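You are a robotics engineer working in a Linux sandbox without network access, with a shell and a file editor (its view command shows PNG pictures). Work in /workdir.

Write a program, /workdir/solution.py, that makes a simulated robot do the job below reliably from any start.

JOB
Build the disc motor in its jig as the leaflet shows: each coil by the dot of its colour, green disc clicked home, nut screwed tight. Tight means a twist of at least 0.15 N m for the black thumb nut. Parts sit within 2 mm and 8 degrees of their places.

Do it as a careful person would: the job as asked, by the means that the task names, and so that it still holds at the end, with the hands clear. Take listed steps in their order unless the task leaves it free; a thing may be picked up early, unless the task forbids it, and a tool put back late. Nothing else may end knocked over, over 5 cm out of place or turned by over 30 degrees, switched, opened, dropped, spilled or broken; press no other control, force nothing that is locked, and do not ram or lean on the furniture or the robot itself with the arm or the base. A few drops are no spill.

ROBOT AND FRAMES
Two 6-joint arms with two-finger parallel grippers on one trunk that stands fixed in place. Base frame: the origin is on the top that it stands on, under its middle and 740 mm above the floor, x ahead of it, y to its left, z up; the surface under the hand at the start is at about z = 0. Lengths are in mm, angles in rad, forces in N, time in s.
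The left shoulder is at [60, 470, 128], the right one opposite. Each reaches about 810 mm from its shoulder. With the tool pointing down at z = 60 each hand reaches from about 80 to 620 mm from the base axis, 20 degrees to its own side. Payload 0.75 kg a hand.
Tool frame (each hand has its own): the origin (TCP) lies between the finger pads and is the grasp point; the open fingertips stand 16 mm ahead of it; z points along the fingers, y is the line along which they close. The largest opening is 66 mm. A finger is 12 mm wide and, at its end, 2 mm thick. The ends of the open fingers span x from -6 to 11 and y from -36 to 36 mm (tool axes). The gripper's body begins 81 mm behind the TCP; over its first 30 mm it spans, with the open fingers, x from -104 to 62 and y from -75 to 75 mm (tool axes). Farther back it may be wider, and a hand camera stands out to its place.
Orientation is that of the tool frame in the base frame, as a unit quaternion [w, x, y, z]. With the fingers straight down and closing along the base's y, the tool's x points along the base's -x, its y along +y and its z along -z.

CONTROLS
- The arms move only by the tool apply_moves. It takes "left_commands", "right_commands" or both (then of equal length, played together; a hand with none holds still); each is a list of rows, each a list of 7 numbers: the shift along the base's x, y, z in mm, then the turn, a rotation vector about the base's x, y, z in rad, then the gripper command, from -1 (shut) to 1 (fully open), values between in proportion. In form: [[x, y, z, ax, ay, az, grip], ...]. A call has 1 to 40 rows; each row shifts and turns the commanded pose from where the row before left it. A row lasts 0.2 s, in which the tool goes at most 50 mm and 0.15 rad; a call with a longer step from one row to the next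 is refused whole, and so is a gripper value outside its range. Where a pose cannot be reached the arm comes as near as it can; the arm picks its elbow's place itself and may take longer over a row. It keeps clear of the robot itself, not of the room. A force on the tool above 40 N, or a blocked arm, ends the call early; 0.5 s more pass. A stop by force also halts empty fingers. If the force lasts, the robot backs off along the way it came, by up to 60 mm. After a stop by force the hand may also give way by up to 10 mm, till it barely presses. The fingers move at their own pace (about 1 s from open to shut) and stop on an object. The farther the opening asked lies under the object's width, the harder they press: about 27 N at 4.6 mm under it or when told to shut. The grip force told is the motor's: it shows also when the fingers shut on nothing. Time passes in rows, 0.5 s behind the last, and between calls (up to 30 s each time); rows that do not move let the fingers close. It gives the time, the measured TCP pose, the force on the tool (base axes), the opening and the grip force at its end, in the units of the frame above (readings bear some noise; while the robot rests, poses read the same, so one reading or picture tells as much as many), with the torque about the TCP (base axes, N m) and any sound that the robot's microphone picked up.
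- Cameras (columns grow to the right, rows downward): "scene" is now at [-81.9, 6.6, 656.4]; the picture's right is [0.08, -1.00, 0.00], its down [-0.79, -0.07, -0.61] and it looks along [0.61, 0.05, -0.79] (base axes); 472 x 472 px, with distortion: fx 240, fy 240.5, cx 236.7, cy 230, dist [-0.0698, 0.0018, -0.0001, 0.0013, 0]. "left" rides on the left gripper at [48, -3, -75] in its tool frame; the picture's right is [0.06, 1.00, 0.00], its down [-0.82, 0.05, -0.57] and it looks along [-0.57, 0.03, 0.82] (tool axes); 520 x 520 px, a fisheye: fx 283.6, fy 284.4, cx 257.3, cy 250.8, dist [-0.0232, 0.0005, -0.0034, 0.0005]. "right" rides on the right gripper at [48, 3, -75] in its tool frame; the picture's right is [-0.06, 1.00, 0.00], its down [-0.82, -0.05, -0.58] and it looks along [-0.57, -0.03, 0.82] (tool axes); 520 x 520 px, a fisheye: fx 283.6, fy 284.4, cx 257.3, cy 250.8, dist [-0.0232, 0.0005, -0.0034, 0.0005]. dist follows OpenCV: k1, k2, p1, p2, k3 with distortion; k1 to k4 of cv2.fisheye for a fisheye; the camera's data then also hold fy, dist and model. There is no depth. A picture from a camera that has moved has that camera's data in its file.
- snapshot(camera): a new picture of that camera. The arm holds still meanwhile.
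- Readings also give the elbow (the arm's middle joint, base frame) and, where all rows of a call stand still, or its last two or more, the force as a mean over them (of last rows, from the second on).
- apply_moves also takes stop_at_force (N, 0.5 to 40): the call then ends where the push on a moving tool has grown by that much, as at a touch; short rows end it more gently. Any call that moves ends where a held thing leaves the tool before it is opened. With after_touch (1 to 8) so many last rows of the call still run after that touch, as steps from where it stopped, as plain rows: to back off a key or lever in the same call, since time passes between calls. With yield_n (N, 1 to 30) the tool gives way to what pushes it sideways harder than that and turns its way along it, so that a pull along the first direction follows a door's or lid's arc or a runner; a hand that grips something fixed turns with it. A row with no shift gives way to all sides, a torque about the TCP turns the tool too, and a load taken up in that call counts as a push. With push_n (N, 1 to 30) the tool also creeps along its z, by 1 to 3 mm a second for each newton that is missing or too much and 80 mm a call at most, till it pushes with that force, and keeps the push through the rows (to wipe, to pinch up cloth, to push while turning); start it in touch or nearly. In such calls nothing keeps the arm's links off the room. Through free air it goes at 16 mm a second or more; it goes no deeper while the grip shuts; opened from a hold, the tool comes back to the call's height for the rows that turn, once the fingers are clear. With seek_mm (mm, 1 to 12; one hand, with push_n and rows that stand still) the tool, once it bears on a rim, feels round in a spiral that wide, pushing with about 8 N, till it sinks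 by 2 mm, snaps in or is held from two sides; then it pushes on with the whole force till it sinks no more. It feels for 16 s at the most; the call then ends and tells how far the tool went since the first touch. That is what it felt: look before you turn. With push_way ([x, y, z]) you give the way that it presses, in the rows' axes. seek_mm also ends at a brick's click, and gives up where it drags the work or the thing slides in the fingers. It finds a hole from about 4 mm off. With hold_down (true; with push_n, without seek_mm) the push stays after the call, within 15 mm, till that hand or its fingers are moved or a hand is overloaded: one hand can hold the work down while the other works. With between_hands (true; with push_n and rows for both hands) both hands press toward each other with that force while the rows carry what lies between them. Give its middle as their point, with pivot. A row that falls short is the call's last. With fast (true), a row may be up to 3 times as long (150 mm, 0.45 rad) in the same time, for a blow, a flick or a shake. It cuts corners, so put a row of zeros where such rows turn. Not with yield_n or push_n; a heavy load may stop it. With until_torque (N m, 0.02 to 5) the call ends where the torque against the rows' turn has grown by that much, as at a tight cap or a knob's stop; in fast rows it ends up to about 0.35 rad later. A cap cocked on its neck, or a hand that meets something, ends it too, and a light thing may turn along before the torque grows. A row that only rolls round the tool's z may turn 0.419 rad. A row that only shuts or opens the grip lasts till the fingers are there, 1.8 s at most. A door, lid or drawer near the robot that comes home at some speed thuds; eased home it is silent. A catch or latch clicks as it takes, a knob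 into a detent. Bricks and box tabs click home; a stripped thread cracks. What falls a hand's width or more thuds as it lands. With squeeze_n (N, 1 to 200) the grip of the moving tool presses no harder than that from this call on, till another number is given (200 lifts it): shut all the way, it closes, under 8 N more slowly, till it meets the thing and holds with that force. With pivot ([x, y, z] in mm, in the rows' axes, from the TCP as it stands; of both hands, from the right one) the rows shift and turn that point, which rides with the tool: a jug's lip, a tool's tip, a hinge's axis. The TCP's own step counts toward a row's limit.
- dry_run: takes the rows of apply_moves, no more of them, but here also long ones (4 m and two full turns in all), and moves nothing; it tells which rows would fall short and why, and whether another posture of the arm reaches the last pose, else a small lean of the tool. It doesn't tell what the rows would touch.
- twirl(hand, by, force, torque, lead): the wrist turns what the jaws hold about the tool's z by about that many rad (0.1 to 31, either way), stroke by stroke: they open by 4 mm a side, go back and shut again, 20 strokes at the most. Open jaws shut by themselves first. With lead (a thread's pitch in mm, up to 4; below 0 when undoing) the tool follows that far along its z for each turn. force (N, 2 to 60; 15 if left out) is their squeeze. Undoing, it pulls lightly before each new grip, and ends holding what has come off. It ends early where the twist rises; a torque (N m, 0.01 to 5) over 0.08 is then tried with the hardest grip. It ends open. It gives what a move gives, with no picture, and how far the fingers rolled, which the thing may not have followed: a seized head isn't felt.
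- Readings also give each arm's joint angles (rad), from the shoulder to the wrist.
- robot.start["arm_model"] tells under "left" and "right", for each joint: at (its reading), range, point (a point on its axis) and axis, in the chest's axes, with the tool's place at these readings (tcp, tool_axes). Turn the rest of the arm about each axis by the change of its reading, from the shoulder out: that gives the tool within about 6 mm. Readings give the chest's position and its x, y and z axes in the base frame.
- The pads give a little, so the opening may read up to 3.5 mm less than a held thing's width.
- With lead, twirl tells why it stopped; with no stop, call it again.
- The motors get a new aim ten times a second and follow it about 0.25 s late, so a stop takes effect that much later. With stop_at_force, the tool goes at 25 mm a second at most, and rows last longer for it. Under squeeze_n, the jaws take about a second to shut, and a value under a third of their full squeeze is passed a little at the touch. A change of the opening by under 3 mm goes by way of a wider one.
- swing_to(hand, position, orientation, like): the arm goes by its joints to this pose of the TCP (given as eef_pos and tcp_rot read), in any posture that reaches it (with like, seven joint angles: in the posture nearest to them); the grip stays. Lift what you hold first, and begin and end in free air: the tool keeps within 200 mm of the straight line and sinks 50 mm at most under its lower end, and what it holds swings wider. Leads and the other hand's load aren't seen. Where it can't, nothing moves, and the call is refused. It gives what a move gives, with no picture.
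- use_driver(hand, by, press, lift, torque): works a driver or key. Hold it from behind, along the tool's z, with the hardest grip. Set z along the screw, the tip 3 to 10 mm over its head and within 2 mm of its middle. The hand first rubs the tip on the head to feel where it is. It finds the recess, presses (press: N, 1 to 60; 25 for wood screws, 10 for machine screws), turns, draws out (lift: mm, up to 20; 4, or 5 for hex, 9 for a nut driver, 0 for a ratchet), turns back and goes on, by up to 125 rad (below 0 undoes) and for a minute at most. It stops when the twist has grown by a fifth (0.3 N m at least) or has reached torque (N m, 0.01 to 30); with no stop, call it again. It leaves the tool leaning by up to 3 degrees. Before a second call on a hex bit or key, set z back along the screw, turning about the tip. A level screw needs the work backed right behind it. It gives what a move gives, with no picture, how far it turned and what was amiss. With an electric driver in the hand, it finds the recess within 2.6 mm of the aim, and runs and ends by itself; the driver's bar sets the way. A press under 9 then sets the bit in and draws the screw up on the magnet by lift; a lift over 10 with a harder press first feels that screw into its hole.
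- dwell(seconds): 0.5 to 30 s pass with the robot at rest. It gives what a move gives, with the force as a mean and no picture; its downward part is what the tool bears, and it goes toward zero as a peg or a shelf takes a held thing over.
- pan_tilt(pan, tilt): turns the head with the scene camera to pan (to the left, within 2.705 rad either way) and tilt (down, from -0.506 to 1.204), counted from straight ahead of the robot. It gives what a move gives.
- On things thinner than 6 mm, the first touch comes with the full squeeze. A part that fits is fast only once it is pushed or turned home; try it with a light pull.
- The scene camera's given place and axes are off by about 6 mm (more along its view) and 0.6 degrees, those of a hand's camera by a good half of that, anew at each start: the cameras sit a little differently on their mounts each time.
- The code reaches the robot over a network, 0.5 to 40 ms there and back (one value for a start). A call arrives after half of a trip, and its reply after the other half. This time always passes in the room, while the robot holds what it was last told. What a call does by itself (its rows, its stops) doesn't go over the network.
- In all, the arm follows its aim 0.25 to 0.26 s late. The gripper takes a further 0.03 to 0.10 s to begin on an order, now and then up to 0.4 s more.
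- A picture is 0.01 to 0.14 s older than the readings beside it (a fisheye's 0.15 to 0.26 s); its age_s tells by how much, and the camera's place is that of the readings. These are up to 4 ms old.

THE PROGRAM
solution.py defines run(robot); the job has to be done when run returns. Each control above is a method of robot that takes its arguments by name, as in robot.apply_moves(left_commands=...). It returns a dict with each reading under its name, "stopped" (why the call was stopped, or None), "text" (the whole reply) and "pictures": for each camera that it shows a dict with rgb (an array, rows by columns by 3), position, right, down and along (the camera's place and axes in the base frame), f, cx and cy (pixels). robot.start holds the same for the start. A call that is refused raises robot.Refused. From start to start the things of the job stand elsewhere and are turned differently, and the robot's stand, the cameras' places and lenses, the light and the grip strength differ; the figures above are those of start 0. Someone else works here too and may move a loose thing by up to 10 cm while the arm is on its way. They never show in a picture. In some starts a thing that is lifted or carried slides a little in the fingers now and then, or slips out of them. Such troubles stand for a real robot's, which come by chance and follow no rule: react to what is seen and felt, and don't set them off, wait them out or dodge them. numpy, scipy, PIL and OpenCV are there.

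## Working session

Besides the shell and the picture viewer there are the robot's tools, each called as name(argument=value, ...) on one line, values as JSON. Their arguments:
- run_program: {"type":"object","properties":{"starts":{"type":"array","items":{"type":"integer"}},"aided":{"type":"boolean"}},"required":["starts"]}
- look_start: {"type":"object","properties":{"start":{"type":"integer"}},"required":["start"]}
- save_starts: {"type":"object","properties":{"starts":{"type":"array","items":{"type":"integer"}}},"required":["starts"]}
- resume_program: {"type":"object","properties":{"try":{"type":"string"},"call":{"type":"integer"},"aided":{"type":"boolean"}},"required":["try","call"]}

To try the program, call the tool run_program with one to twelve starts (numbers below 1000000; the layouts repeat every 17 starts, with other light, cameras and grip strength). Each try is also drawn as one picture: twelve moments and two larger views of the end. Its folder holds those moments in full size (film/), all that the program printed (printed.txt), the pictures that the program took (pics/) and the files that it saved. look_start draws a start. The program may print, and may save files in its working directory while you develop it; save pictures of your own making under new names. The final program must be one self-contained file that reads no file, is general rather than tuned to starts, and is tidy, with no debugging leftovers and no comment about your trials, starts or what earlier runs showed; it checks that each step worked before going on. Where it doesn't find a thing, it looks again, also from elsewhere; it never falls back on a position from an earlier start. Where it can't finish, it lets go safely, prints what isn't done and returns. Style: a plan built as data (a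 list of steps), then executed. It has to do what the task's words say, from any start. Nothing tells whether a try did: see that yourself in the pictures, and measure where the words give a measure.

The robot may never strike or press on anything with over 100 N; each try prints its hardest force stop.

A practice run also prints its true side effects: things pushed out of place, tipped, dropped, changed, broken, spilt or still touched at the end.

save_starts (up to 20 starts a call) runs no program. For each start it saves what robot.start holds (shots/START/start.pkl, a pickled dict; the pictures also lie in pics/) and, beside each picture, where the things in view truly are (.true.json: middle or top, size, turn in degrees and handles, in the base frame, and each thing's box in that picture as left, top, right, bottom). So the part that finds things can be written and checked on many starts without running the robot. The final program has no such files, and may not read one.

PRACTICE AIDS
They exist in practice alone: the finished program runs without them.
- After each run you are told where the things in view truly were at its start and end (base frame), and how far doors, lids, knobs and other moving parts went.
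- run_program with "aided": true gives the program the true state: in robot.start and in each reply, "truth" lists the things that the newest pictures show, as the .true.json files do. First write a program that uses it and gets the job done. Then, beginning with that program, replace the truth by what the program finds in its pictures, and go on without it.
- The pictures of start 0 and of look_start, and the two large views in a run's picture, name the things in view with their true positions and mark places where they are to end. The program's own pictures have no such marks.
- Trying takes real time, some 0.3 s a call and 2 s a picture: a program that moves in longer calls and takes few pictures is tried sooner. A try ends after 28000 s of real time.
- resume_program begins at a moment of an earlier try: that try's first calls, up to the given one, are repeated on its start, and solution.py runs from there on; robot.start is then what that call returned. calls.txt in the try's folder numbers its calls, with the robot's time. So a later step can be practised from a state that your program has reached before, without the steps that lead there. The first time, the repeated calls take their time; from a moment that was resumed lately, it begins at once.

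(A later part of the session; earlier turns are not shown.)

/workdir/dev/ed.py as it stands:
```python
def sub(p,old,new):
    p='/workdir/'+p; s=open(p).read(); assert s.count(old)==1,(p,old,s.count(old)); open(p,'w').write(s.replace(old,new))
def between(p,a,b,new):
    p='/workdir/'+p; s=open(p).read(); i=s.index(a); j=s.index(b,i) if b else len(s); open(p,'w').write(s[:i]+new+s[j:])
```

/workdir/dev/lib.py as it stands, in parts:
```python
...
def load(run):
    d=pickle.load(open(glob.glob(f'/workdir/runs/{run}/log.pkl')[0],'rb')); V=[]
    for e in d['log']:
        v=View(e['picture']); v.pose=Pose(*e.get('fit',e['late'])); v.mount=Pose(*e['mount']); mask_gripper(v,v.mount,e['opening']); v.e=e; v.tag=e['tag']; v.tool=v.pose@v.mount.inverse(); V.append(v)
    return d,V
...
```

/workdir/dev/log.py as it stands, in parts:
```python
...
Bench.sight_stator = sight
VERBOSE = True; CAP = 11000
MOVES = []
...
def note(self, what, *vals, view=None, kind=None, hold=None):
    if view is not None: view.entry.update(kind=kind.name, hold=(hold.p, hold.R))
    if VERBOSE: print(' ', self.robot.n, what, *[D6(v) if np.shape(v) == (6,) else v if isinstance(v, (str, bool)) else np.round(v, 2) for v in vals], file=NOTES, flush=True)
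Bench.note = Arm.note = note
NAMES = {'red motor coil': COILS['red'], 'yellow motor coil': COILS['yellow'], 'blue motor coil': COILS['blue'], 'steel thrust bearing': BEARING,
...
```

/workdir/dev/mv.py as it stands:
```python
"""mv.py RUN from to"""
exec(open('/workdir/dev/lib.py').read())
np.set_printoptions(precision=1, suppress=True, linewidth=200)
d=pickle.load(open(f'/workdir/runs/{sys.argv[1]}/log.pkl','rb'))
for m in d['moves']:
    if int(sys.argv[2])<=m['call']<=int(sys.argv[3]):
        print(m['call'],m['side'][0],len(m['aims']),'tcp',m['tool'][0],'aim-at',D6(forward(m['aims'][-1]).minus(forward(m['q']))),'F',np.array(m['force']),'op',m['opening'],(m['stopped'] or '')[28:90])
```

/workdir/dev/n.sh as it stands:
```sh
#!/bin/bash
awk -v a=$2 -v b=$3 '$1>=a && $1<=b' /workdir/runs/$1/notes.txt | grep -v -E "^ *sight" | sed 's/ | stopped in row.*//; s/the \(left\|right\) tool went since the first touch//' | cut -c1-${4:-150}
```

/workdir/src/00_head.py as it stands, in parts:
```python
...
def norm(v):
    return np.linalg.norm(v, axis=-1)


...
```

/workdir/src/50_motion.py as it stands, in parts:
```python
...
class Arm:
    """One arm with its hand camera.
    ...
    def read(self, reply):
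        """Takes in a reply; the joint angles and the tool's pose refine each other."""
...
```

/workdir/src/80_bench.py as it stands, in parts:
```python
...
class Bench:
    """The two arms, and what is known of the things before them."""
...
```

run_program(starts=[42,34,35,36,38,39,40,41,43,44,45,46])

```text
start 42: the program ran to its end; ended at 917 s after 484 calls; force stops 0; side effects: motor nut is still touched; shirt grey is still touched; picture: runs/031_start42/film.png
truly, at the start (base frame, mm): red motor coil middle [408.0, 106.0, 25.0], turned 178.0 degrees; yellow motor coil middle [205.0, 178.0, 25.0], turned -41.0 degrees; blue motor coil middle [321.0, 133.0, 25.0], turned 77.0 degrees; red motor coil middle [300.0, 239.0, 25.0], turned -67.0 degrees; yellow motor coil middle [264.0, 136.0, 25.0], turned 151.0 degrees; blue motor coil middle [414.0, 226.0, 25.0], turned 34.0 degrees; steel thrust bearing middle [291.0, 311.0, 12.0], turned -31.0 degrees; motor rotor middle [381.0, -140.0, 32.0], turned -90.0 degrees; brass collar middle [144.0, 148.0, 5.0], turned 66.0 degrees; green contact disc middle [223.0, -211.0, 22.0], turned 6.0 degrees; black thumb nut middle [336.0, 334.0, 7.0], turned -159.0 degrees; grey work shirt middle [322.0, -418.0, 55.0], its own corners (two of the hem, then the upper outer ends) [[383.0, -463.0, 2.0], [354.0, -445.0, 2.0], [402.0, -359.0, 20.0], [383.0, -394.0, 1.0]], the middle of its top edge [310.0, -369.0, 76.0], 12% lying open; blue work shirt middle [276.0, 488.0, 44.0], its own corners (two of the hem, then the upper outer ends) [[183.0, 480.0, 3.0], [286.0, 505.0, 2.0], [195.0, 364.0, 12.0], [208.0, 547.0, 1.0]], the middle of its top edge [384.0, 456.0, 5.0], 12% lying open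; motor stator middle [309.0, 25.0, 58.0], turned -90.0 degrees; motor board middle [309.0, 25.0, 12.0], turned -90.0 degrees
truly, at the end (base frame, mm): motor rotor middle [310.0, 26.0, 65.0], turned -119.0 degrees; brass collar middle [309.0, 25.0, 87.0], turned 40.0 degrees; green contact disc middle [310.0, 25.0, 51.0], turned -55.0 degrees; black thumb nut middle [310.0, 25.0, 105.0], turned 111.0 degrees; motor stator middle [310.0, 25.0, 58.0], turned -90.0 degrees; motor board middle [309.0, 25.0, 12.0], turned -90.0 degrees; grey work shirt middle [322.0, -418.0, 55.0], its own corners (two of the hem, then the upper outer ends) [[383.0, -463.0, 2.0], [354.0, -445.0, 2.0], [402.0, -359.0, 20.0], [383.0, -394.0, 1.0]], the middle of its top edge [311.0, -369.0, 75.0], 12% lying open; motor leaflet middle [561.0, 43.0, 133.0], turned -90.0 degrees
                                                                                                                   ~~~~~~~~^^^^^^
    return _wrapfunc(a, 'round', decimals=decimals, out=out)
    return _wrapit(obj, method, *args, **kwds)
    result = getattr(arr, method)(*args, **kwds)
numpy._core._exceptions._UFuncOutputCastingError: Cannot cast ufunc 'multiply' output from dtype('float64') to dtype('bool') with casting rule 'same_kind'

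10749 s; 134 it slid in the fingers; 264 it is not between the finger; 269 there is no way to take it a; 325 the left arm was stopped on  ; seeks 3

start 34: the program ran to its end; ended at 601 s after 378 calls; force stops 0; side effects: motor nut is still touched; picture: runs/031_start34/film.png
truly, at the start (base frame, mm): red motor coil middle [470.0, 120.0, 25.0], turned 106.0 degrees; yellow motor coil middle [316.0, 190.0, 25.0], turned -45.0 degrees; blue motor coil middle [359.0, 145.0, 25.0], turned -90.0 degrees; red motor coil middle [359.0, 205.0, 25.0], turned -90.0 degrees; yellow motor coil middle [261.0, 52.0, 25.0], turned -68.0 degrees; blue motor coil middle [403.0, 206.0, 25.0], turned -55.0 degrees; steel thrust bearing middle [248.0, 160.0, 20.0], turned -72.0 degrees; motor rotor middle [452.0, -204.0, 32.0], turned -172.0 degrees; brass collar middle [508.0, 195.0, 11.0], turned 18.0 degrees; green contact disc middle [251.0, -198.0, 22.0], turned -105.0 degrees; black thumb nut middle [452.0, 278.0, 22.0], turned -38.0 degrees; motor stator middle [359.0, 25.0, 58.0], turned -90.0 degrees; motor board middle [359.0, 25.0, 12.0], turned -90.0 degrees; blue work shirt middle [326.0, 488.0, 44.0], its own corners (two of the hem, then the upper outer ends) [[233.0, 480.0, 3.0], [336.0, 505.0, 2.0], [245.0, 364.0, 12.0], [258.0, 547.0, 1.0]], the middle of its top edge [434.0, 456.0, 5.0], 12% lying open; motor leaflet middle [629.0, 25.0, 133.0], turned -90.0 degrees; grey work shirt middle [338.0, -421.0, 46.0], its own corners (two of the hem, then the upper outer ends) [[433.0, -463.0, 2.0], [404.0, -445.0, 2.0], [435.0, -382.0, 31.0], [433.0, -394.0, 4.0]], the middle of its top edge [280.0, -399.0, 80.0], 12% lying open
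truly, at the end (base frame, mm): red motor coil middle [359.0, -15.0, 35.0], turned 84.0 degrees; yellow motor coil middle [325.0, 45.0, 35.0], turned -31.0 degrees; blue motor coil middle [325.0, 5.0, 35.0], turned 28.0 degrees; yellow motor coil middle [394.0, 5.0, 35.0], turned 149.0 degrees; motor rotor middle [359.0, 26.0, 65.0], turned -157.0 degrees; brass collar middle [359.0, 25.0, 87.0], turned 167.0 degrees; green contact disc middle [359.0, 25.0, 51.0], turned 178.0 degrees; black thumb nut middle [359.0, 25.0, 104.0], turned 140.0 degrees; motor stator middle [359.0, 25.0, 58.0], turned -90.0 degrees; motor board middle [359.0, 25.0, 12.0], turned -90.0 degrees; grey work shirt middle [338.0, -421.0, 46.0], its own corners (two of the hem, then the upper outer ends) [[433.0, -463.0, 2.0], [404.0, -445.0, 2.0], [435.0, -382.0, 31.0], [433.0, -394.0, 4.0]], the middle of its top edge [280.0, -399.0, 80.0], 12% lying open; motor leaflet middle [629.0, 25.0, 133.0], turned -90.0 degrees
                                                                                                                   ~~~~~~~~^^^^^^
    return _wrapfunc(a, 'round', decimals=decimals, out=out)
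    return _wrapit(obj, method, *args, **kwds)
    result = getattr(arr, method)(*args, **kwds)
numpy._core._exceptions._UFuncOutputCastingError: Cannot cast ufunc 'multiply' output from dtype('float64') to dtype('bool') with casting rule 'same_kind'

1255 s;  ; seeks 6

start 35: the program ran to its end; ended at 568 s after 368 calls; force stops 0; side effects: motor nut is still touched; picture: runs/031_start35/film.png
truly, at the start (base frame, mm): red motor coil middle [429.0, 45.0, 25.0], turned -90.0 degrees; yellow motor coil middle [250.0, 120.0, 25.0], turned 80.0 degrees; blue motor coil middle [383.0, 58.0, 25.0], turned -108.0 degrees; red motor coil middle [308.0, 138.0, 25.0], turned 105.0 degrees; yellow motor coil middle [231.0, 9.0, 25.0], turned -82.0 degrees; blue motor coil middle [429.0, 105.0, 25.0], turned -90.0 degrees; steel thrust bearing middle [404.0, 210.0, 12.0], turned -174.0 degrees; motor rotor middle [366.0, -245.0, 33.0], turned 94.0 degrees; brass collar middle [521.0, -32.0, 5.0], turned -166.0 degrees; green contact disc middle [189.0, -260.0, 16.0], turned -139.0 degrees; black thumb nut middle [447.0, 219.0, 7.0], turned 6.0 degrees; motor stator middle [359.0, -75.0, 58.0], turned -90.0 degrees; motor board middle [359.0, -75.0, 12.0], turned -90.0 degrees; blue work shirt middle [325.0, 388.0, 44.0], its own corners (two of the hem, then the upper outer ends) [[233.0, 380.0, 3.0], [336.0, 406.0, 2.0], [245.0, 264.0, 12.0], [258.0, 447.0, 1.0]], the middle of its top edge [434.0, 356.0, 5.0], 12% lying open; motor leaflet middle [629.0, -75.0, 133.0], turned -90.0 degrees
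truly, at the end (base frame, mm): yellow motor coil middle [325.0, -55.0, 35.0], turned 150.0 degrees; red motor coil middle [359.0, -35.0, 35.0], turned 90.0 degrees; blue motor coil middle [324.0, -95.0, 35.0], turned -150.0 degrees; motor rotor middle [359.0, -75.0, 65.0], turned 109.0 degrees; brass collar middle [359.0, -74.0, 87.0], turned -134.0 degrees; green contact disc middle [359.0, -75.0, 51.0], turned -50.0 degrees; black thumb nut middle [359.0, -75.0, 105.0], turned -165.0 degrees; motor stator middle [359.0, -75.0, 58.0], turned -90.0 degrees; motor board middle [359.0, -75.0, 12.0], turned -90.0 degrees; blue work shirt middle [325.0, 388.0, 44.0], its own corners (two of the hem, then the upper outer ends) [[233.0, 380.0, 3.0], [336.0, 406.0, 2.0], [245.0, 264.0, 12.0], [258.0, 447.0, 1.0]], the middle of its top edge [434.0, 356.0, 5.0], 12% lying open; motor leaflet middle [629.0, -75.0, 133.0], turned -90.0 degrees
                                                                                                                   ~~~~~~~~^^^^^^
    return _wrapfunc(a, 'round', decimals=decimals, out=out)
    return _wrapit(obj, method, *args, **kwds)
    result = getattr(arr, method)(*args, **kwds)
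numpy._core._exceptions._UFuncOutputCastingError: Cannot cast ufunc 'multiply' output from dtype('float64') to dtype('bool') with casting rule 'same_kind'

1125 s; 229 it slid in the fingers ; seeks 4

start 36: the program ran to its end; ended at 742 s after 458 calls; force stops 1, the hardest at 42 N; side effects: motor nut is still touched; picture: runs/031_start36/film.png
truly, at the start (base frame, mm): red motor coil middle [407.0, 62.0, 25.0], turned -13.0 degrees; yellow motor coil middle [302.0, 82.0, 25.0], turned 94.0 degrees; blue motor coil middle [329.0, 33.0, 25.0], turned -170.0 degrees; red motor coil middle [330.0, 124.0, 25.0], turned 95.0 degrees; yellow motor coil middle [196.0, 47.0, 12.0], turned -100.0 degrees; blue motor coil middle [429.0, 105.0, 25.0], turned -90.0 degrees; steel thrust bearing middle [204.0, -140.0, 5.0], turned 62.0 degrees; motor rotor middle [456.0, -307.0, 32.0], turned -87.0 degrees; brass collar middle [202.0, -9.0, 5.0], turned 146.0 degrees; green contact disc middle [287.0, -240.0, 22.0], turned -90.0 degrees; black thumb nut middle [429.0, 170.0, 22.0], turned -90.0 degrees; motor stator middle [359.0, -75.0, 58.0], turned -90.0 degrees; motor board middle [359.0, -75.0, 12.0], turned -90.0 degrees; blue work shirt middle [325.0, 388.0, 44.0], its own corners (two of the hem, then the upper outer ends) [[233.0, 380.0, 3.0], [336.0, 406.0, 2.0], [245.0, 264.0, 12.0], [258.0, 447.0, 1.0]], the middle of its top edge [434.0, 356.0, 5.0], 12% lying open; motor leaflet middle [626.0, -7.0, 133.0], turned -91.0 degrees
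truly, at the end (base frame, mm): motor rotor middle [359.0, -76.0, 65.0], turned -57.0 degrees; brass collar middle [359.0, -75.0, 87.0], turned -155.0 degrees; green contact disc middle [359.0, -75.0, 51.0], turned -76.0 degrees; black thumb nut middle [359.0, -75.0, 105.0], turned 74.0 degrees; motor stator middle [359.0, -75.0, 58.0], turned -90.0 degrees; motor board middle [359.0, -75.0, 12.0], turned -90.0 degrees; blue work shirt middle [325.0, 388.0, 44.0], its own corners (two of the hem, then the upper outer ends) [[233.0, 380.0, 3.0], [336.0, 406.0, 2.0], [245.0, 264.0, 12.0], [258.0, 447.0, 1.0]], the middle of its top edge [434.0, 356.0, 5.0], 12% lying open; motor leaflet middle [626.0, -7.0, 133.0], turned -91.0 degrees
                                                                                                                   ~~~~~~~~^^^^^^
    return _wrapfunc(a, 'round', decimals=decimals, out=out)
    return _wrapit(obj, method, *args, **kwds)
    result = getattr(arr, method)(*args, **kwds)
numpy._core._exceptions._UFuncOutputCastingError: Cannot cast ufunc 'multiply' output from dtype('float64') to dtype('bool') with casting rule 'same_kind'

1366 s; 245 it slid in the fingers; 407 the left arm was stopped on  ; seeks 5

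start 38: the program ran to its end; ended at 814 s after 502 calls; force stops 0; side effects: motor nut is still touched; picture: runs/031_start38/film.png
truly, at the start (base frame, mm): red motor coil middle [393.0, 59.0, 25.0], turned 73.0 degrees; yellow motor coil middle [199.0, 126.0, 25.0], turned -18.0 degrees; blue motor coil middle [309.0, 45.0, 25.0], turned -90.0 degrees; red motor coil middle [268.0, 179.0, 25.0], turned 159.0 degrees; yellow motor coil middle [154.0, 41.0, 16.0], turned -179.0 degrees; blue motor coil middle [398.0, 108.0, 25.0], turned -18.0 degrees; steel thrust bearing middle [140.0, -140.0, 5.0], turned -13.0 degrees; motor rotor middle [375.0, -303.0, 33.0], turned -164.0 degrees; brass collar middle [249.0, 95.0, 20.0], turned -6.0 degrees; green contact disc middle [192.0, -285.0, 22.0], turned -69.0 degrees; black thumb nut middle [352.0, 237.0, 7.0], turned 15.0 degrees; motor stator middle [309.0, -75.0, 58.0], turned -90.0 degrees; motor board middle [309.0, -75.0, 12.0], turned -90.0 degrees; motor leaflet middle [575.0, -86.0, 133.0], turned -92.0 degrees; blue work shirt middle [276.0, 388.0, 44.0], its own corners (two of the hem, then the upper outer ends) [[183.0, 380.0, 3.0], [286.0, 405.0, 2.0], [195.0, 264.0, 12.0], [208.0, 447.0, 1.0]], the middle of its top edge [384.0, 356.0, 5.0], 12% lying open; grey work shirt middle [288.0, -521.0, 46.0], its own corners (two of the hem, then the upper outer ends) [[383.0, -563.0, 2.0], [354.0, -545.0, 2.0], [385.0, -482.0, 31.0], [383.0, -494.0, 4.0]], the middle of its top edge [230.0, -499.0, 80.0], 12% lying open
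truly, at the end (base frame, mm): blue motor coil middle [274.0, -95.0, 35.0], turned -150.0 degrees; motor rotor middle [309.0, -75.0, 65.0], turned -136.0 degrees; brass collar middle [309.0, -76.0, 87.0], turned -20.0 degrees; green contact disc middle [309.0, -75.0, 51.0], turned -10.0 degrees; black thumb nut middle [309.0, -75.0, 105.0], turned -156.0 degrees; motor stator middle [309.0, -75.0, 58.0], turned -90.0 degrees; motor board middle [309.0, -75.0, 12.0], turned -90.0 degrees; blue work shirt middle [276.0, 388.0, 44.0], its own corners (two of the hem, then the upper outer ends) [[183.0, 380.0, 3.0], [286.0, 405.0, 2.0], [195.0, 264.0, 12.0], [208.0, 447.0, 1.0]], the middle of its top edge [384.0, 356.0, 5.0], 12% lying open; motor leaflet middle [575.0, -86.0, 133.0], turned -92.0 degrees
                                                                                                                   ~~~~~~~~^^^^^^
    return _wrapfunc(a, 'round', decimals=decimals, out=out)
    return _wrapit(obj, method, *args, **kwds)
    result = getattr(arr, method)(*args, **kwds)
numpy._core._exceptions._UFuncOutputCastingError: Cannot cast ufunc 'multiply' output from dtype('float64') to dtype('bool') with casting rule 'same_kind'

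1433 s; 124 it slid in the fingers; 171 it slid in the fingers ; seeks 3

start 39: the program ran to its end; ended at 545 s after 364 calls; force stops 0; side effects: motor nut is still touched; picture: runs/031_start39/film.png
truly, at the start (base frame, mm): red motor coil middle [454.0, 8.0, 25.0], turned -164.0 degrees; yellow motor coil middle [228.0, 140.0, 25.0], turned -174.0 degrees; blue motor coil middle [379.0, 36.0, 25.0], turned 17.0 degrees; red motor coil middle [332.0, 97.0, 25.0], turned 162.0 degrees; yellow motor coil middle [289.0, 45.0, 25.0], turned -90.0 degrees; blue motor coil middle [404.0, 81.0, 25.0], turned -109.0 degrees; steel thrust bearing middle [475.0, 161.0, 20.0], turned 3.0 degrees; motor rotor middle [353.0, -268.0, 32.0], turned 81.0 degrees; brass collar middle [198.0, 187.0, 5.0], turned -141.0 degrees; green contact disc middle [202.0, -235.0, 18.0], turned -89.0 degrees; black thumb nut middle [472.0, 246.0, 7.0], turned -71.0 degrees; motor stator middle [359.0, -75.0, 58.0], turned -90.0 degrees; motor board middle [359.0, -75.0, 12.0], turned -90.0 degrees; blue work shirt middle [325.0, 388.0, 44.0], its own corners (two of the hem, then the upper outer ends) [[233.0, 380.0, 3.0], [336.0, 406.0, 2.0], [245.0, 264.0, 12.0], [258.0, 447.0, 1.0]], the middle of its top edge [434.0, 356.0, 5.0], 12% lying open; motor leaflet middle [622.0, -78.0, 133.0], turned -87.0 degrees
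truly, at the end (base frame, mm): blue motor coil middle [324.0, -95.0, 35.0], turned 30.0 degrees; motor rotor middle [359.0, -74.0, 65.0], turned 51.0 degrees; brass collar middle [359.0, -74.0, 87.0], turned 130.0 degrees; green contact disc middle [359.0, -74.0, 51.0], turned 166.0 degrees; black thumb nut middle [359.0, -74.0, 105.0], turned 135.0 degrees; motor stator middle [359.0, -74.0, 58.0], turned -90.0 degrees; motor board middle [359.0, -75.0, 12.0], turned -90.0 degrees; blue work shirt middle [325.0, 388.0, 44.0], its own corners (two of the hem, then the upper outer ends) [[233.0, 380.0, 3.0], [336.0, 406.0, 2.0], [245.0, 264.0, 12.0], [258.0, 447.0, 1.0]], the middle of its top edge [434.0, 356.0, 5.0], 12% lying open; motor leaflet middle [622.0, -78.0, 133.0], turned -87.0 degrees
                                                                                                                   ~~~~~~~~^^^^^^
    return _wrapfunc(a, 'round', decimals=decimals, out=out)
    return _wrapit(obj, method, *args, **kwds)
    result = getattr(arr, method)(*args, **kwds)
numpy._core._exceptions._UFuncOutputCastingError: Cannot cast ufunc 'multiply' output from dtype('float64') to dtype('bool') with casting rule 'same_kind'

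1075 s;  ; seeks 4

start 40: the program ran to its end; ended at 525 s after 353 calls; force stops 0; side effects: motor nut is still touched; picture: runs/031_start40/film.png
truly, at the start (base frame, mm): red motor coil middle [429.0, 45.0, 25.0], turned -90.0 degrees; yellow motor coil middle [322.0, 92.0, 25.0], turned -58.0 degrees; blue motor coil middle [359.0, 45.0, 25.0], turned -90.0 degrees; red motor coil middle [382.0, 125.0, 25.0], turned -14.0 degrees; yellow motor coil middle [235.0, 60.0, 25.0], turned 4.0 degrees; blue motor coil middle [472.0, 84.0, 25.0], turned -170.0 degrees; steel thrust bearing middle [233.0, 193.0, 20.0], turned 71.0 degrees; motor rotor middle [195.0, -34.0, 27.0], turned 78.0 degrees; brass collar middle [518.0, 204.0, 5.0], turned 122.0 degrees; green contact disc middle [337.0, -269.0, 22.0], turned -147.0 degrees; black thumb nut middle [461.0, 153.0, 22.0], turned -173.0 degrees; motor stator middle [359.0, -75.0, 58.0], turned -90.0 degrees; motor board middle [359.0, -75.0, 12.0], turned -90.0 degrees; blue work shirt middle [326.0, 388.0, 44.0], its own corners (two of the hem, then the upper outer ends) [[233.0, 380.0, 3.0], [336.0, 405.0, 2.0], [245.0, 264.0, 12.0], [258.0, 447.0, 1.0]], the middle of its top edge [434.0, 356.0, 5.0], 12% lying open; motor leaflet middle [615.0, -104.0, 133.0], turned -91.0 degrees
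truly, at the end (base frame, mm): yellow motor coil middle [324.0, -55.0, 35.0], turned -31.0 degrees; blue motor coil middle [324.0, -95.0, 35.0], turned -150.0 degrees; motor rotor middle [358.0, -75.0, 65.0], turned 31.0 degrees; brass collar middle [359.0, -75.0, 87.0], turned 61.0 degrees; green contact disc middle [359.0, -75.0, 51.0], turned -130.0 degrees; black thumb nut middle [359.0, -75.0, 105.0], turned 13.0 degrees; motor stator middle [359.0, -75.0, 58.0], turned -90.0 degrees; motor board middle [359.0, -75.0, 12.0], turned -90.0 degrees; blue work shirt middle [326.0, 388.0, 44.0], its own corners (two of the hem, then the upper outer ends) [[233.0, 380.0, 3.0], [336.0, 405.0, 2.0], [245.0, 264.0, 12.0], [258.0, 447.0, 1.0]], the middle of its top edge [434.0, 356.0, 5.0], 12% lying open; motor leaflet middle [615.0, -104.0, 133.0], turned -91.0 degrees
                                                                                                                   ~~~~~~~~^^^^^^
    return _wrapfunc(a, 'round', decimals=decimals, out=out)
    return _wrapit(obj, method, *args, **kwds)
    result = getattr(arr, method)(*args, **kwds)
numpy._core._exceptions._UFuncOutputCastingError: Cannot cast ufunc 'multiply' output from dtype('float64') to dtype('bool') with casting rule 'same_kind'

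1067 s;  ; seeks 2

start 41: the program ran to its end; ended at 533 s after 350 calls; force stops 0; side effects: motor nut is still touched; picture: runs/031_start41/film.png
truly, at the start (base frame, mm): red motor coil middle [409.0, 14.0, 25.0], turned 50.0 degrees; yellow motor coil middle [204.0, 129.0, 25.0], turned 90.0 degrees; blue motor coil middle [355.0, 45.0, 25.0], turned -173.0 degrees; red motor coil middle [286.0, 102.0, 25.0], turned 57.0 degrees; yellow motor coil middle [211.0, -3.0, 25.0], turned 77.0 degrees; blue motor coil middle [428.0, 122.0, 25.0], turned 155.0 degrees; steel thrust bearing middle [187.0, -45.0, 20.0], turned 89.0 degrees; motor rotor middle [381.0, -240.0, 32.0], turned -90.0 degrees; brass collar middle [225.0, 177.0, 20.0], turned -15.0 degrees; green contact disc middle [173.0, -242.0, 22.0], turned -108.0 degrees; black thumb nut middle [382.0, 194.0, 22.0], turned 47.0 degrees; motor stator middle [309.0, -75.0, 58.0], turned -90.0 degrees; motor board middle [309.0, -75.0, 12.0], turned -90.0 degrees; blue work shirt middle [276.0, 388.0, 44.0], its own corners (two of the hem, then the upper outer ends) [[183.0, 380.0, 3.0], [286.0, 406.0, 2.0], [195.0, 264.0, 12.0], [208.0, 447.0, 1.0]], the middle of its top edge [384.0, 356.0, 5.0], 12% lying open; motor leaflet middle [569.0, -73.0, 133.0], turned -88.0 degrees
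truly, at the end (base frame, mm): blue motor coil middle [274.0, -95.0, 35.0], turned 30.0 degrees; motor rotor middle [308.0, -74.0, 65.0], turned -59.0 degrees; brass collar middle [309.0, -75.0, 87.0], turned -78.0 degrees; green contact disc middle [309.0, -74.0, 51.0], turned -45.0 degrees; black thumb nut middle [309.0, -74.0, 105.0], turned -143.0 degrees; motor stator middle [309.0, -74.0, 58.0], turned -90.0 degrees; motor board middle [309.0, -75.0, 12.0], turned -90.0 degrees; blue work shirt middle [276.0, 388.0, 44.0], its own corners (two of the hem, then the upper outer ends) [[183.0, 380.0, 3.0], [286.0, 406.0, 2.0], [195.0, 264.0, 12.0], [208.0, 447.0, 1.0]], the middle of its top edge [384.0, 356.0, 5.0], 12% lying open; motor leaflet middle [569.0, -73.0, 133.0], turned -88.0 degrees
                                                                                                                   ~~~~~~~~^^^^^^
    return _wrapfunc(a, 'round', decimals=decimals, out=out)
    return _wrapit(obj, method, *args, **kwds)
    result = getattr(arr, method)(*args, **kwds)
numpy._core._exceptions._UFuncOutputCastingError: Cannot cast ufunc 'multiply' output from dtype('float64') to dtype('bool') with casting rule 'same_kind'

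1103 s;  ; seeks 2

start 43: the program ran to its end; ended at 595 s after 378 calls; force stops 0; side effects: motor nut is still touched; picture: runs/031_start43/film.png
truly, at the start (base frame, mm): red motor coil middle [453.0, 16.0, 25.0], turned 88.0 degrees; yellow motor coil middle [258.0, 103.0, 25.0], turned 88.0 degrees; blue motor coil middle [340.0, 79.0, 25.0], turned 123.0 degrees; red motor coil middle [305.0, 149.0, 25.0], turned -33.0 degrees; yellow motor coil middle [244.0, -19.0, 25.0], turned 122.0 degrees; blue motor coil middle [454.0, 128.0, 25.0], turned -73.0 degrees; steel thrust bearing middle [456.0, 65.0, 20.0], turned -2.0 degrees; motor rotor middle [431.0, -240.0, 32.0], turned -90.0 degrees; brass collar middle [208.0, 103.0, 5.0], turned 165.0 degrees; green contact disc middle [245.0, -289.0, 22.0], turned 176.0 degrees; black thumb nut middle [394.0, 168.0, 22.0], turned 162.0 degrees; motor stator middle [359.0, -75.0, 58.0], turned -90.0 degrees; motor board middle [359.0, -75.0, 12.0], turned -90.0 degrees; motor leaflet middle [627.0, -53.0, 133.0], turned -87.0 degrees; blue work shirt middle [325.0, 388.0, 44.0], its own corners (two of the hem, then the upper outer ends) [[233.0, 380.0, 3.0], [336.0, 406.0, 2.0], [245.0, 264.0, 12.0], [258.0, 447.0, 1.0]], the middle of its top edge [434.0, 356.0, 5.0], 12% lying open
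truly, at the end (base frame, mm): yellow motor coil middle [324.0, -55.0, 35.0], turned -30.0 degrees; blue motor coil middle [324.0, -95.0, 35.0], turned 30.0 degrees; motor rotor middle [358.0, -75.0, 65.0], turned -75.0 degrees; brass collar middle [359.0, -76.0, 87.0], turned 105.0 degrees; green contact disc middle [359.0, -75.0, 51.0], turned 85.0 degrees; black thumb nut middle [359.0, -75.0, 105.0], turned -18.0 degrees; motor stator middle [359.0, -75.0, 58.0], turned -90.0 degrees; motor board middle [359.0, -75.0, 12.0], turned -90.0 degrees; blue work shirt middle [325.0, 388.0, 44.0], its own corners (two of the hem, then the upper outer ends) [[233.0, 380.0, 3.0], [336.0, 406.0, 2.0], [245.0, 264.0, 12.0], [258.0, 447.0, 1.0]], the middle of its top edge [434.0, 356.0, 5.0], 12% lying open; motor leaflet middle [627.0, -53.0, 133.0], turned -87.0 degrees
                                                                                                                   ~~~~~~~~^^^^^^
    return _wrapfunc(a, 'round', decimals=decimals, out=out)
    return _wrapit(obj, method, *args, **kwds)
    result = getattr(arr, method)(*args, **kwds)
numpy._core._exceptions._UFuncOutputCastingError: Cannot cast ufunc 'multiply' output from dtype('float64') to dtype('bool') with casting rule 'same_kind'

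1149 s; 224 the right arm was stopped on ; seeks 4

start 44: the program ran to its end; ended at 570 s after 380 calls; force stops 0; side effects: motor nut is still touched; picture: runs/031_start44/film.png
truly, at the start (base frame, mm): red motor coil middle [371.0, 63.0, 25.0], turned 85.0 degrees; yellow motor coil middle [228.0, 90.0, 25.0], turned -105.0 degrees; blue motor coil middle [313.0, 69.0, 25.0], turned -54.0 degrees; red motor coil middle [314.0, 138.0, 25.0], turned 82.0 degrees; yellow motor coil middle [193.0, -5.0, 10.0], turned 116.0 degrees; blue motor coil middle [424.0, 135.0, 25.0], turned -150.0 degrees; steel thrust bearing middle [254.0, 179.0, 20.0], turned -11.0 degrees; motor rotor middle [434.0, -313.0, 32.0], turned -87.0 degrees; brass collar middle [471.0, -57.0, 20.0], turned 151.0 degrees; green contact disc middle [202.0, -208.0, 18.0], turned -46.0 degrees; black thumb nut middle [401.0, 197.0, 22.0], turned 87.0 degrees; motor stator middle [359.0, -75.0, 58.0], turned -90.0 degrees; motor board middle [359.0, -75.0, 12.0], turned -90.0 degrees; motor leaflet middle [631.0, -91.0, 133.0], turned -88.0 degrees; blue work shirt middle [326.0, 388.0, 44.0], its own corners (two of the hem, then the upper outer ends) [[233.0, 380.0, 3.0], [336.0, 405.0, 2.0], [245.0, 264.0, 12.0], [258.0, 447.0, 1.0]], the middle of its top edge [434.0, 356.0, 5.0], 12% lying open
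truly, at the end (base frame, mm): red motor coil middle [359.0, -35.0, 35.0], turned 90.0 degrees; motor rotor middle [358.0, -75.0, 65.0], turned -15.0 degrees; brass collar middle [359.0, -75.0, 87.0], turned 150.0 degrees; green contact disc middle [359.0, -75.0, 51.0], turned -74.0 degrees; black thumb nut middle [359.0, -75.0, 105.0], turned -113.0 degrees; motor stator middle [359.0, -75.0, 58.0], turned -90.0 degrees; motor board middle [359.0, -75.0, 12.0], turned -90.0 degrees; blue work shirt middle [326.0, 388.0, 44.0], its own corners (two of the hem, then the upper outer ends) [[233.0, 380.0, 3.0], [336.0, 405.0, 2.0], [245.0, 264.0, 12.0], [258.0, 447.0, 1.0]], the middle of its top edge [434.0, 356.0, 5.0], 12% lying open; motor leaflet middle [631.0, -91.0, 133.0], turned -88.0 degrees
                                                                                                                   ~~~~~~~~^^^^^^
    return _wrapfunc(a, 'round', decimals=decimals, out=out)
    return _wrapit(obj, method, *args, **kwds)
    result = getattr(arr, method)(*args, **kwds)
numpy._core._exceptions._UFuncOutputCastingError: Cannot cast ufunc 'multiply' output from dtype('float64') to dtype('bool') with casting rule 'same_kind'

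1124 s;  ; seeks 5

start 45: the program ran to its end; ended at 651 s after 389 calls; force stops 0; side effects: motor nut is still touched; picture: runs/031_start45/film.png
truly, at the start (base frame, mm): red motor coil middle [462.0, -41.0, 25.0], turned 4.0 degrees; yellow motor coil middle [289.0, 105.0, 25.0], turned -90.0 degrees; blue motor coil middle [359.0, 45.0, 25.0], turned -90.0 degrees; red motor coil middle [359.0, 105.0, 25.0], turned -90.0 degrees; yellow motor coil middle [197.0, -1.0, 13.0], turned -83.0 degrees; blue motor coil middle [451.0, 60.0, 25.0], turned 51.0 degrees; steel thrust bearing middle [191.0, 60.0, 5.0], turned 56.0 degrees; motor rotor middle [434.0, -254.0, 34.0], turned 11.0 degrees; brass collar middle [333.0, 147.0, 20.0], turned -2.0 degrees; green contact disc middle [250.0, -299.0, 22.0], turned -172.0 degrees; black thumb nut middle [459.0, 169.0, 22.0], turned -5.0 degrees; blue work shirt middle [325.0, 388.0, 44.0], its own corners (two of the hem, then the upper outer ends) [[233.0, 380.0, 3.0], [336.0, 406.0, 2.0], [245.0, 264.0, 12.0], [258.0, 447.0, 1.0]], the middle of its top edge [434.0, 356.0, 5.0], 12% lying open; motor stator middle [359.0, -75.0, 58.0], turned -90.0 degrees; motor board middle [359.0, -75.0, 12.0], turned -90.0 degrees; motor leaflet middle [619.0, -78.0, 133.0], turned -90.0 degrees
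truly, at the end (base frame, mm): motor rotor middle [359.0, -76.0, 65.0], turned 45.0 degrees; brass collar middle [359.0, -76.0, 87.0], turned 27.0 degrees; green contact disc middle [359.0, -75.0, 51.0], turned -67.0 degrees; black thumb nut middle [359.0, -76.0, 105.0], turned -161.0 degrees; motor stator middle [359.0, -75.0, 58.0], turned -90.0 degrees; motor board middle [359.0, -75.0, 12.0], turned -90.0 degrees; blue work shirt middle [325.0, 388.0, 44.0], its own corners (two of the hem, then the upper outer ends) [[233.0, 380.0, 3.0], [336.0, 406.0, 2.0], [245.0, 264.0, 12.0], [258.0, 447.0, 1.0]], the middle of its top edge [434.0, 356.0, 5.0], 12% lying open; motor leaflet middle [619.0, -78.0, 133.0], turned -90.0 degrees
                                                                                                                   ~~~~~~~~^^^^^^
    return _wrapfunc(a, 'round', decimals=decimals, out=out)
    return _wrapit(obj, method, *args, **kwds)
    result = getattr(arr, method)(*args, **kwds)
numpy._core._exceptions._UFuncOutputCastingError: Cannot cast ufunc 'multiply' output from dtype('float64') to dtype('bool') with casting rule 'same_kind'

1297 s; 44 it is no longer where it was  ; seeks 4

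start 46: the program ran to its end; ended at 563 s after 363 calls; force stops 0; side effects: motor nut is still touched; picture: runs/031_start46/film.png
truly, at the start (base frame, mm): red motor coil middle [460.0, 83.0, 25.0], turned -177.0 degrees; yellow motor coil middle [277.0, 139.0, 25.0], turned -163.0 degrees; blue motor coil middle [359.0, 95.0, 25.0], turned -90.0 degrees; red motor coil middle [371.0, 168.0, 25.0], turned 34.0 degrees; yellow motor coil middle [255.0, 75.0, 25.0], turned -169.0 degrees; blue motor coil middle [429.0, 155.0, 25.0], turned -90.0 degrees; steel thrust bearing middle [483.0, 304.0, 5.0], turned 16.0 degrees; motor rotor middle [444.0, -184.0, 34.0], turned 156.0 degrees; brass collar middle [229.0, 136.0, 20.0], turned -23.0 degrees; green contact disc middle [232.0, -246.0, 22.0], turned 27.0 degrees; black thumb nut middle [462.0, 204.0, 22.0], turned -157.0 degrees; motor stator middle [359.0, -25.0, 58.0], turned -90.0 degrees; motor board middle [359.0, -25.0, 12.0], turned -90.0 degrees; motor leaflet middle [629.0, -25.0, 133.0], turned -90.0 degrees; blue work shirt middle [325.0, 438.0, 44.0], its own corners (two of the hem, then the upper outer ends) [[233.0, 430.0, 3.0], [336.0, 456.0, 2.0], [245.0, 314.0, 12.0], [258.0, 497.0, 1.0]], the middle of its top edge [434.0, 406.0, 5.0], 12% lying open; grey work shirt middle [338.0, -471.0, 46.0], its own corners (two of the hem, then the upper outer ends) [[433.0, -513.0, 2.0], [404.0, -495.0, 2.0], [435.0, -431.0, 31.0], [433.0, -444.0, 4.0]], the middle of its top edge [280.0, -449.0, 80.0], 12% lying open
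truly, at the end (base frame, mm): yellow motor coil middle [324.0, -6.0, 35.0], turned 150.0 degrees; red motor coil middle [358.0, 15.0, 35.0], turned -90.0 degrees; motor rotor middle [359.0, -25.0, 65.0], turned -174.0 degrees; brass collar middle [358.0, -25.0, 87.0], turned 19.0 degrees; green contact disc middle [359.0, -25.0, 51.0], turned 165.0 degrees; black thumb nut middle [359.0, -25.0, 105.0], turned 18.0 degrees; motor stator middle [359.0, -25.0, 58.0], turned -90.0 degrees; motor board middle [359.0, -25.0, 12.0], turned -90.0 degrees; blue work shirt middle [325.0, 438.0, 44.0], its own corners (two of the hem, then the upper outer ends) [[233.0, 430.0, 3.0], [336.0, 456.0, 2.0], [245.0, 314.0, 12.0], [258.0, 497.0, 1.0]], the middle of its top edge [434.0, 406.0, 5.0], 12% lying open; motor leaflet middle [629.0, -25.0, 133.0], turned -90.0 degrees
                                                                                                                   ~~~~~~~~^^^^^^
    return _wrapfunc(a, 'round', decimals=decimals, out=out)
    return _wrapit(obj, method, *args, **kwds)
    result = getattr(arr, method)(*args, **kwds)
numpy._core._exceptions._UFuncOutputCastingError: Cannot cast ufunc 'multiply' output from dtype('float64') to dtype('bool') with casting rule 'same_kind'

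1150 s;  ; seeks 5
```

```bash
cd /workdir && python - <<'E'
exec(open('/workdir/dev/ed.py').read())
sub('dev/log.py','isinstance(v, (str, bool))','isinstance(v, (str, bool, np.bool_))')
sub('dev/log.py','Bench.note = Arm.note = note','''def safe_note(*a, **k):
    with suppress(Exception): note(*a, **k)
Bench.note = Arm.note = safe_note''')
sub('dev/log.py','CAP = 11000','CAP = 3000')
sub('dev/log.py','[-900:]','[-400:]')
E
dev/n.sh 031_start36 385 425 150; python dev/mv.py 031_start36 403 410; echo; dev/n.sh 031_start43 205 240 150; python dev/mv.py 031_start43 221 226
```

```text
  385 settled [ 0.1  0.1 23.1 -0.1 -0.  -0.1]
  385    at [ 0.1  0.1 23.1 -0.1 -0.  -0.1]
  386    at [ 0.1 -0.8 10.7 -1.   0.4 -0.2]
  387    at [ 0.6 -0.4  0.2 -1.6  0.8 -0.2]
  389 held [ 0.1 -0.  -0.1 -0.  -0.3 -0. ] 0.85 20.8
  389    at [ 0.6 -0.4  0.2 -1.3  0.6 -0.4]
  393 check [ 0.7 -0.5  0.  -0.   0.1 -0. ] 0.65
  393 STEP nut 1180
  398 seen nut [ 70.8 244.7  21.4] 0.45 0.56 True
  398 == nut left 5.03 slant 0.0 False [ 70.8 244.7  21.4] [-180.   80.    0.]
  400 hover [-0.2  0.  -0.7  0.2  0.5 -0. ] 0.46
  403 at part [-0.6  0.   1.2  0.1  0.3 -0.1]
  406 held [ 0.6  0.1 -0.7  0.   0.1  0. ] 0.61 26.0
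  407 SETBACK the left arm was stopped on its way
  416 seen nut [ 23.3 188.6  21.3] 0.13 0.63 False
  420 seen nut [ 23.6 188.9  21.3] 0.18 0.57 True
  420 == nut left 5.02 slant 0.0 False [ 23.6 188.9  21.3] [-180.   80.    0.]
  422 hover [-0.3 -0.2  0.4  0.1  0.2  0. ] 0.46
  424 at part [-1.1  0.5  4.5  0.2  0.2 -0.4]
403 l 2 tcp [ 70.3 244.7  31. ] aim-at [ -1.6   3.2 -11.6   0.6   1.1   0.2] F [-2.1  0.4  9.2] op 42.0 
404 l 2 tcp [ 71.4 245.5  31.1] aim-at [ -2.7   2.4 -11.7   0.8   1.2  -0.2] F [-2.6  1.5  8.9] op 26.0 
405 l 6 tcp [ 72.3 245.3  53.3] aim-at [ 1.7 -1.5  8.5 -0.8 -0.7 -0.2] F [-0.1  0.7 -2.1] op 26.0 
407 l 15 tcp [-77.9 119.1  48.7] aim-at [-104.8  -36.5  -22.8    0.8    0.3  -21.5] F [ 0.   1.8 -1.1] op 0.0 ): the held thing left the tool; the commanded pose is now the
408 l 3 tcp [-78.5 118.6  48.8] aim-at [ 0.6  0.5 -0.1  0.2 -0.2 -0.1] F [ 0.4 -1.2 -0.6] op 0.0 
409 l 2 tcp [-78.4 118.4  48.8] aim-at [ 0.5  0.7 -0.1  0.3 -0.2 -0.1] F [ 0.  -1.9  0.6] op 8.0 
410 l 8 tcp [-78.1 118.   80. ] aim-at [ 1.5 -1.4  9.5 -1.1 -0.8 -0. ] F [ 0.3 -0.7 -3.1] op 8.0 

  205 held [-0.1 -0.   0.3  0.   0.   0. ] 0.77 23.0
  208 settled [ 0.2 -0.5 23.4  0.8 -0.2  0.2]
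  208    at [ 0.2 -0.5 23.4  0.8 -0.2  0.2]
  209    at [-0.  -1.  12.3  0.1  0.2  0.3]
  210    at [ 0.1 -1.   3.8  0.1  0.   0.4]
  211    at [-0.1 -0.2  0.2  0.2  0.2 -0.1]
  213 held [-0.3  0.1 -0.3  0.  -0.1  0.1] 0.85 23.0
  213    at [ 0.1  0.1  0.7  0.2  0.1 -0.2]
  217 check [ 0.4 -0.2  0.2 -0.1 -0.1 -0.5] 0.76
  217 STEP green disc 728
  217 == green disc right 0.37 slant 12.0 True [-114.8 -213.8   21.8] [ 0.   0.  44.2]
  219 hover [-0.4  0.3 -0.9  0.2 -0.4  0. ] 0.81
  222 at part [-0.9  0.8 -0.7 -0.3  0.4  0.2]
  224 SETBACK the right arm was stopped on its way
  229 seen green disc [-116.2 -210.6   21.6] 0.28 0.76 False
  229 == green disc right 0.37 slant 12.0 True [-116.2 -210.6   21.6] [ 0.   0.  44.2]
  231 hover [ 0.  -0.1 -0.7  0.1 -0.3  0. ] 0.81
  234 at part [-0.3  0.4 -0.8 -0.3  0.4 -0.2]
  237 held [-0.   0.3  0.1  0.  -0.2  0. ] 0.86 28.9
  239 held [ 0.   0.  -0.2 -0.   0.3 -0. ] 0.85 28.9
221 r 4 tcp [-111.2 -209.9   39. ] aim-at [-4.3 -1.7 -4.8 -0.9  0.5  0.2] F [ 0.8 -1.3  2.1] op 44.0 
222 r 3 tcp [-112.3 -208.9   33.5] aim-at [-4.1 -1.6 -6.6 -1.   1.2 -0.2] F [ 0.9 -1.7 11.6] op 44.0 
223 r 2 tcp [-112.8 -209.2   33.7] aim-at [-3.7 -1.3 -6.8 -0.9  1.   0.2] F [-0.1 -2.4 13.8] op 29.2 
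224 r 6 tcp [-113.5 -209.1   58.8] aim-at [ 2.2  3.6  2.2  0.6 -0.7  0.2] F [-1.4 -1.5 -0.4] op 0.0 ): the held thing left the tool; the commanded pose is now the
225 r 3 tcp [-113.4 -209.    58.9] aim-at [-0.1 -0.1 -0.1 -0.   0.   0. ] F [-1.  -0.9 -0.5] op 0.0 
226 r 2 tcp [-113.1 -208.7   58.8] aim-at [-0.4 -0.4 -0.  -0.1  0.1  0.1] F [ 1.5  1.3 -0.3] op 8.1 
```

```bash
cd /workdir && dev/n.sh 031_start42 245 345 130 | grep -v "   at"; python dev/mv.py 031_start42 322 327
```

```text
  246 seen nut [ 2.  11.2 65.8] 0.32 0.38 True
  248 seen bearing [-123.7   33.9   27.7] 97.01 0.47 False
  248 seen bearing [-125.8  -34.1   11.1] 96.9 0.45 False
  252 seen bearing [-123.9   35.4   27.9] 99.83 0.34 True
  256 seen bearing [-131.3  -20.8   10.8] 88.4 0.33 True
  256 == bearing left 0.0 slant 99.83 False [-123.9   35.4   27.9] [-100.   150.    28.6]
  258 hover [-6.3 -1.   0.1 -0.  -6.8 -0.2] 0.66
  263 at part [ 0.7  1.  -3.7  0.6 -0.1 -0.2]
  264 SETBACK it is not between the fingers
  269 SETBACK there is no way to take it as it lies
  273 seen bearing [-132.6  -20.4   27.8] 82.3 0.48 False
  273 seen bearing [-132.5   33.7   27.8] 82.45 0.51 False
  291 seen bearing [ 5.3  8.  61.6] 0.27 0.5 False
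  295 seen nut [ 2.  11.2 65.4] 179.82 0.31 True
  313 seen bearing [-16.7 284.5  10.7] 36.14 0.63 False
  317 seen bearing [-18.  286.   10.9] 37.65 0.6 True
  317 == bearing left 7.99 slant 25.65 True [-18.  286.   10.9] [ 0.   0.  57.2]
  319 hover [ 0.9  1.5  1.1  4.1 -3.9  3. ] 0.8
  323 at part [-1.7  1.6 -2.5  0.9  0.7 -0.4]
  325 SETBACK the left arm was stopped on its way
  330 seen bearing [-16.2 284.9  11.9] 46.08 0.66 False
  334 seen bearing [-15.4 283.6  11.7] 44.86 0.45 True
  334 == bearing left 8.59 slant 32.86 True [-15.4 283.6  11.7] [ 0.   0.  57.2]
  336 hover [-0.5  1.7  0.4  1.3 -1.   1.1] 0.69
  341 at part [-0.7  1.1 -2.9  0.5  0.6  0. ]
  344 held [-0.8 -1.  -0.3 -0.   0.  -0. ] 0.64 24.4
322 l 6 tcp [-18.8 286.7  28. ] aim-at [-3.3 -0.  -5.1  0.4  0.7 -0.6] F [ 1.  -0.5  1.6] op 40.0 
323 l 3 tcp [-19.7 287.6  21. ] aim-at [-2.8  0.6 -5.   0.3  0.6 -0.3] F [0.9 0.5 1.3] op 40.0 
324 l 2 tcp [-19.3 287.4  21. ] aim-at [-3.2  0.8 -4.9  0.3  0.8 -0.3] F [-0.2 -0.5  4.5] op 24.4 
325 l 6 tcp [-18.  287.3  46.6] aim-at [ 1.7 -2.3  2.1 -0.5 -0.5 -0. ] F [-2.4  0.8  0.6] op 0.0 : the held thing left the tool; the commanded pose is now the 
326 l 3 tcp [-18.  287.3  46.7] aim-at [ 0.  -0.  -0.1 -0.  -0.   0. ] F [-0.3  0.5  0.4] op 0.0 
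327 l 2 tcp [-18.3 287.5  46.8] aim-at [ 0.2 -0.2 -0.2 -0.1 -0.1  0. ] F [-1.5  1.6  0.2] op 8.1 
```

```bash
cd /workdir && python - <<'E'
import pickle,glob,numpy as np
for f in sorted(glob.glob('runs/031*/log.pkl')):
    d=pickle.load(open(f,'rb'))
    for m in d['moves']:
        if (m['stopped'] and 'push_n' not in m['k']) or np.linalg.norm(m['force'])>30 or ('force' in str(m['stopped'])): print(f[5:16],m['call'],m['tag'],m['k'].keys(),m['force'],str(m['stopped'])[:150])
E
grep -h "seen" runs/031*/notes.txt runs/029*/notes.txt | grep True | awk '{print $3,$(NF-1)}' | sort -k1,1 -k2,2n | awk '{a[$1]=a[$1]" "$2} END{for(k in a) print k, a[k]}'; dev/n.sh 031_start42 0 45 | grep seen;  dev/n.sh 031_start42 215 246 | grep "seen\|STEP"
```

```text
031_start36 250 blue coil dict_keys([]) [-10.8, 12.1, 29.4] None
031_start36 251 blue coil dict_keys([]) [-0.8, 2.1, 4.7] stopped in row 4 (left hand): the force on the tool passed its limit at 42 N (the readings are from after the stop); the commanded pose is now the mea
031_start36 407 nut dict_keys([]) [0.0, 1.8, -1.1] stopped in row 10 (left hand): the held thing left the tool; the commanded pose is now the measured one
031_start42 325 bearing dict_keys([]) [-2.4, 0.8, 0.6] stopped in row 6 (left hand): the held thing left the tool; the commanded pose is now the measured one
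031_start43 224 green disc dict_keys([]) [-1.4, -1.5, -0.4] stopped in row 6 (right hand): the held thing left the tool; the commanded pose is now the measured one
rotor  0.63 0.66 0.7 0.71
nut  0.31 0.37 0.38 0.44 0.51 0.52 0.52 0.53 0.53 0.54 0.55 0.55 0.55 0.55 0.55 0.56 0.56 0.56 0.57 0.57 0.57 0.57 0.58 0.58 0.58 0.59 0.59 0.59 0.59 0.61 0.61 0.62 0.65 0.66 0.69 0.71 0.73
red  0.47 0.49 0.49 0.49 0.5 0.53 0.53 0.59 0.63 0.67 0.67 0.71 0.71 0.72 0.72 0.72 0.73 0.75 0.75 0.75 0.79 0.8 0.81 0.83 0.83
yellow  0.44 0.55 0.56 0.56 0.57 0.57 0.58 0.59 0.6 0.6 0.61 0.61 0.61 0.65 0.68 0.7 0.71 0.73 0.76 0.77 0.77 0.77 0.78 0.79 0.81 0.82
bearing  0.33 0.34 0.45 0.5 0.6 0.68 0.7 0.73 0.74 0.75 0.79
green  0.7
collar  0.36 0.45 0.71 0.77 0.82 0.84
blue  0.53 0.57 0.58 0.58 0.59 0.6 0.6 0.61 0.62 0.62 0.63 0.63 0.64 0.65 0.65 0.66 0.66 0.68 0.72 0.74 0.74 0.74 0.75 0.76 0.76 0.77
  19 seen green disc [ -85.9 -235.7   20.9] 0.73 0.46 False
  21 seen red coil [100.2  80.6  24.4] 0.21 0.71 False
  21 seen yellow coil [-44.6 110.5  24.4] 0.16 0.81 False
  21 seen blue coil [ 12.8 107.6  24.4] 0.22 0.75 False
  25 seen collar [-164.5  120.8    4.2] 0.07 0.85 False
  25 seen red coil [ -6.9 213.1  24.4] 0.17 0.8 False
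  25 seen yellow coil [-102.8  151.3   24.4] 0.07 0.72 False
  25 seen blue coil [108.7 200.3  24.5] 0.27 0.5 False
  25 seen nut [ 30.8 308.9   6.4] 179.68 0.64 False
  27 seen blue coil [106.  201.8  24.5] 0.29 0.79 False
  236 STEP bearing 4076
  242 seen bearing [ 5.2  7.8 62. ] 0.1 0.48 False
  246 seen nut [ 2.  11.2 65.8] 0.32 0.38 True
```

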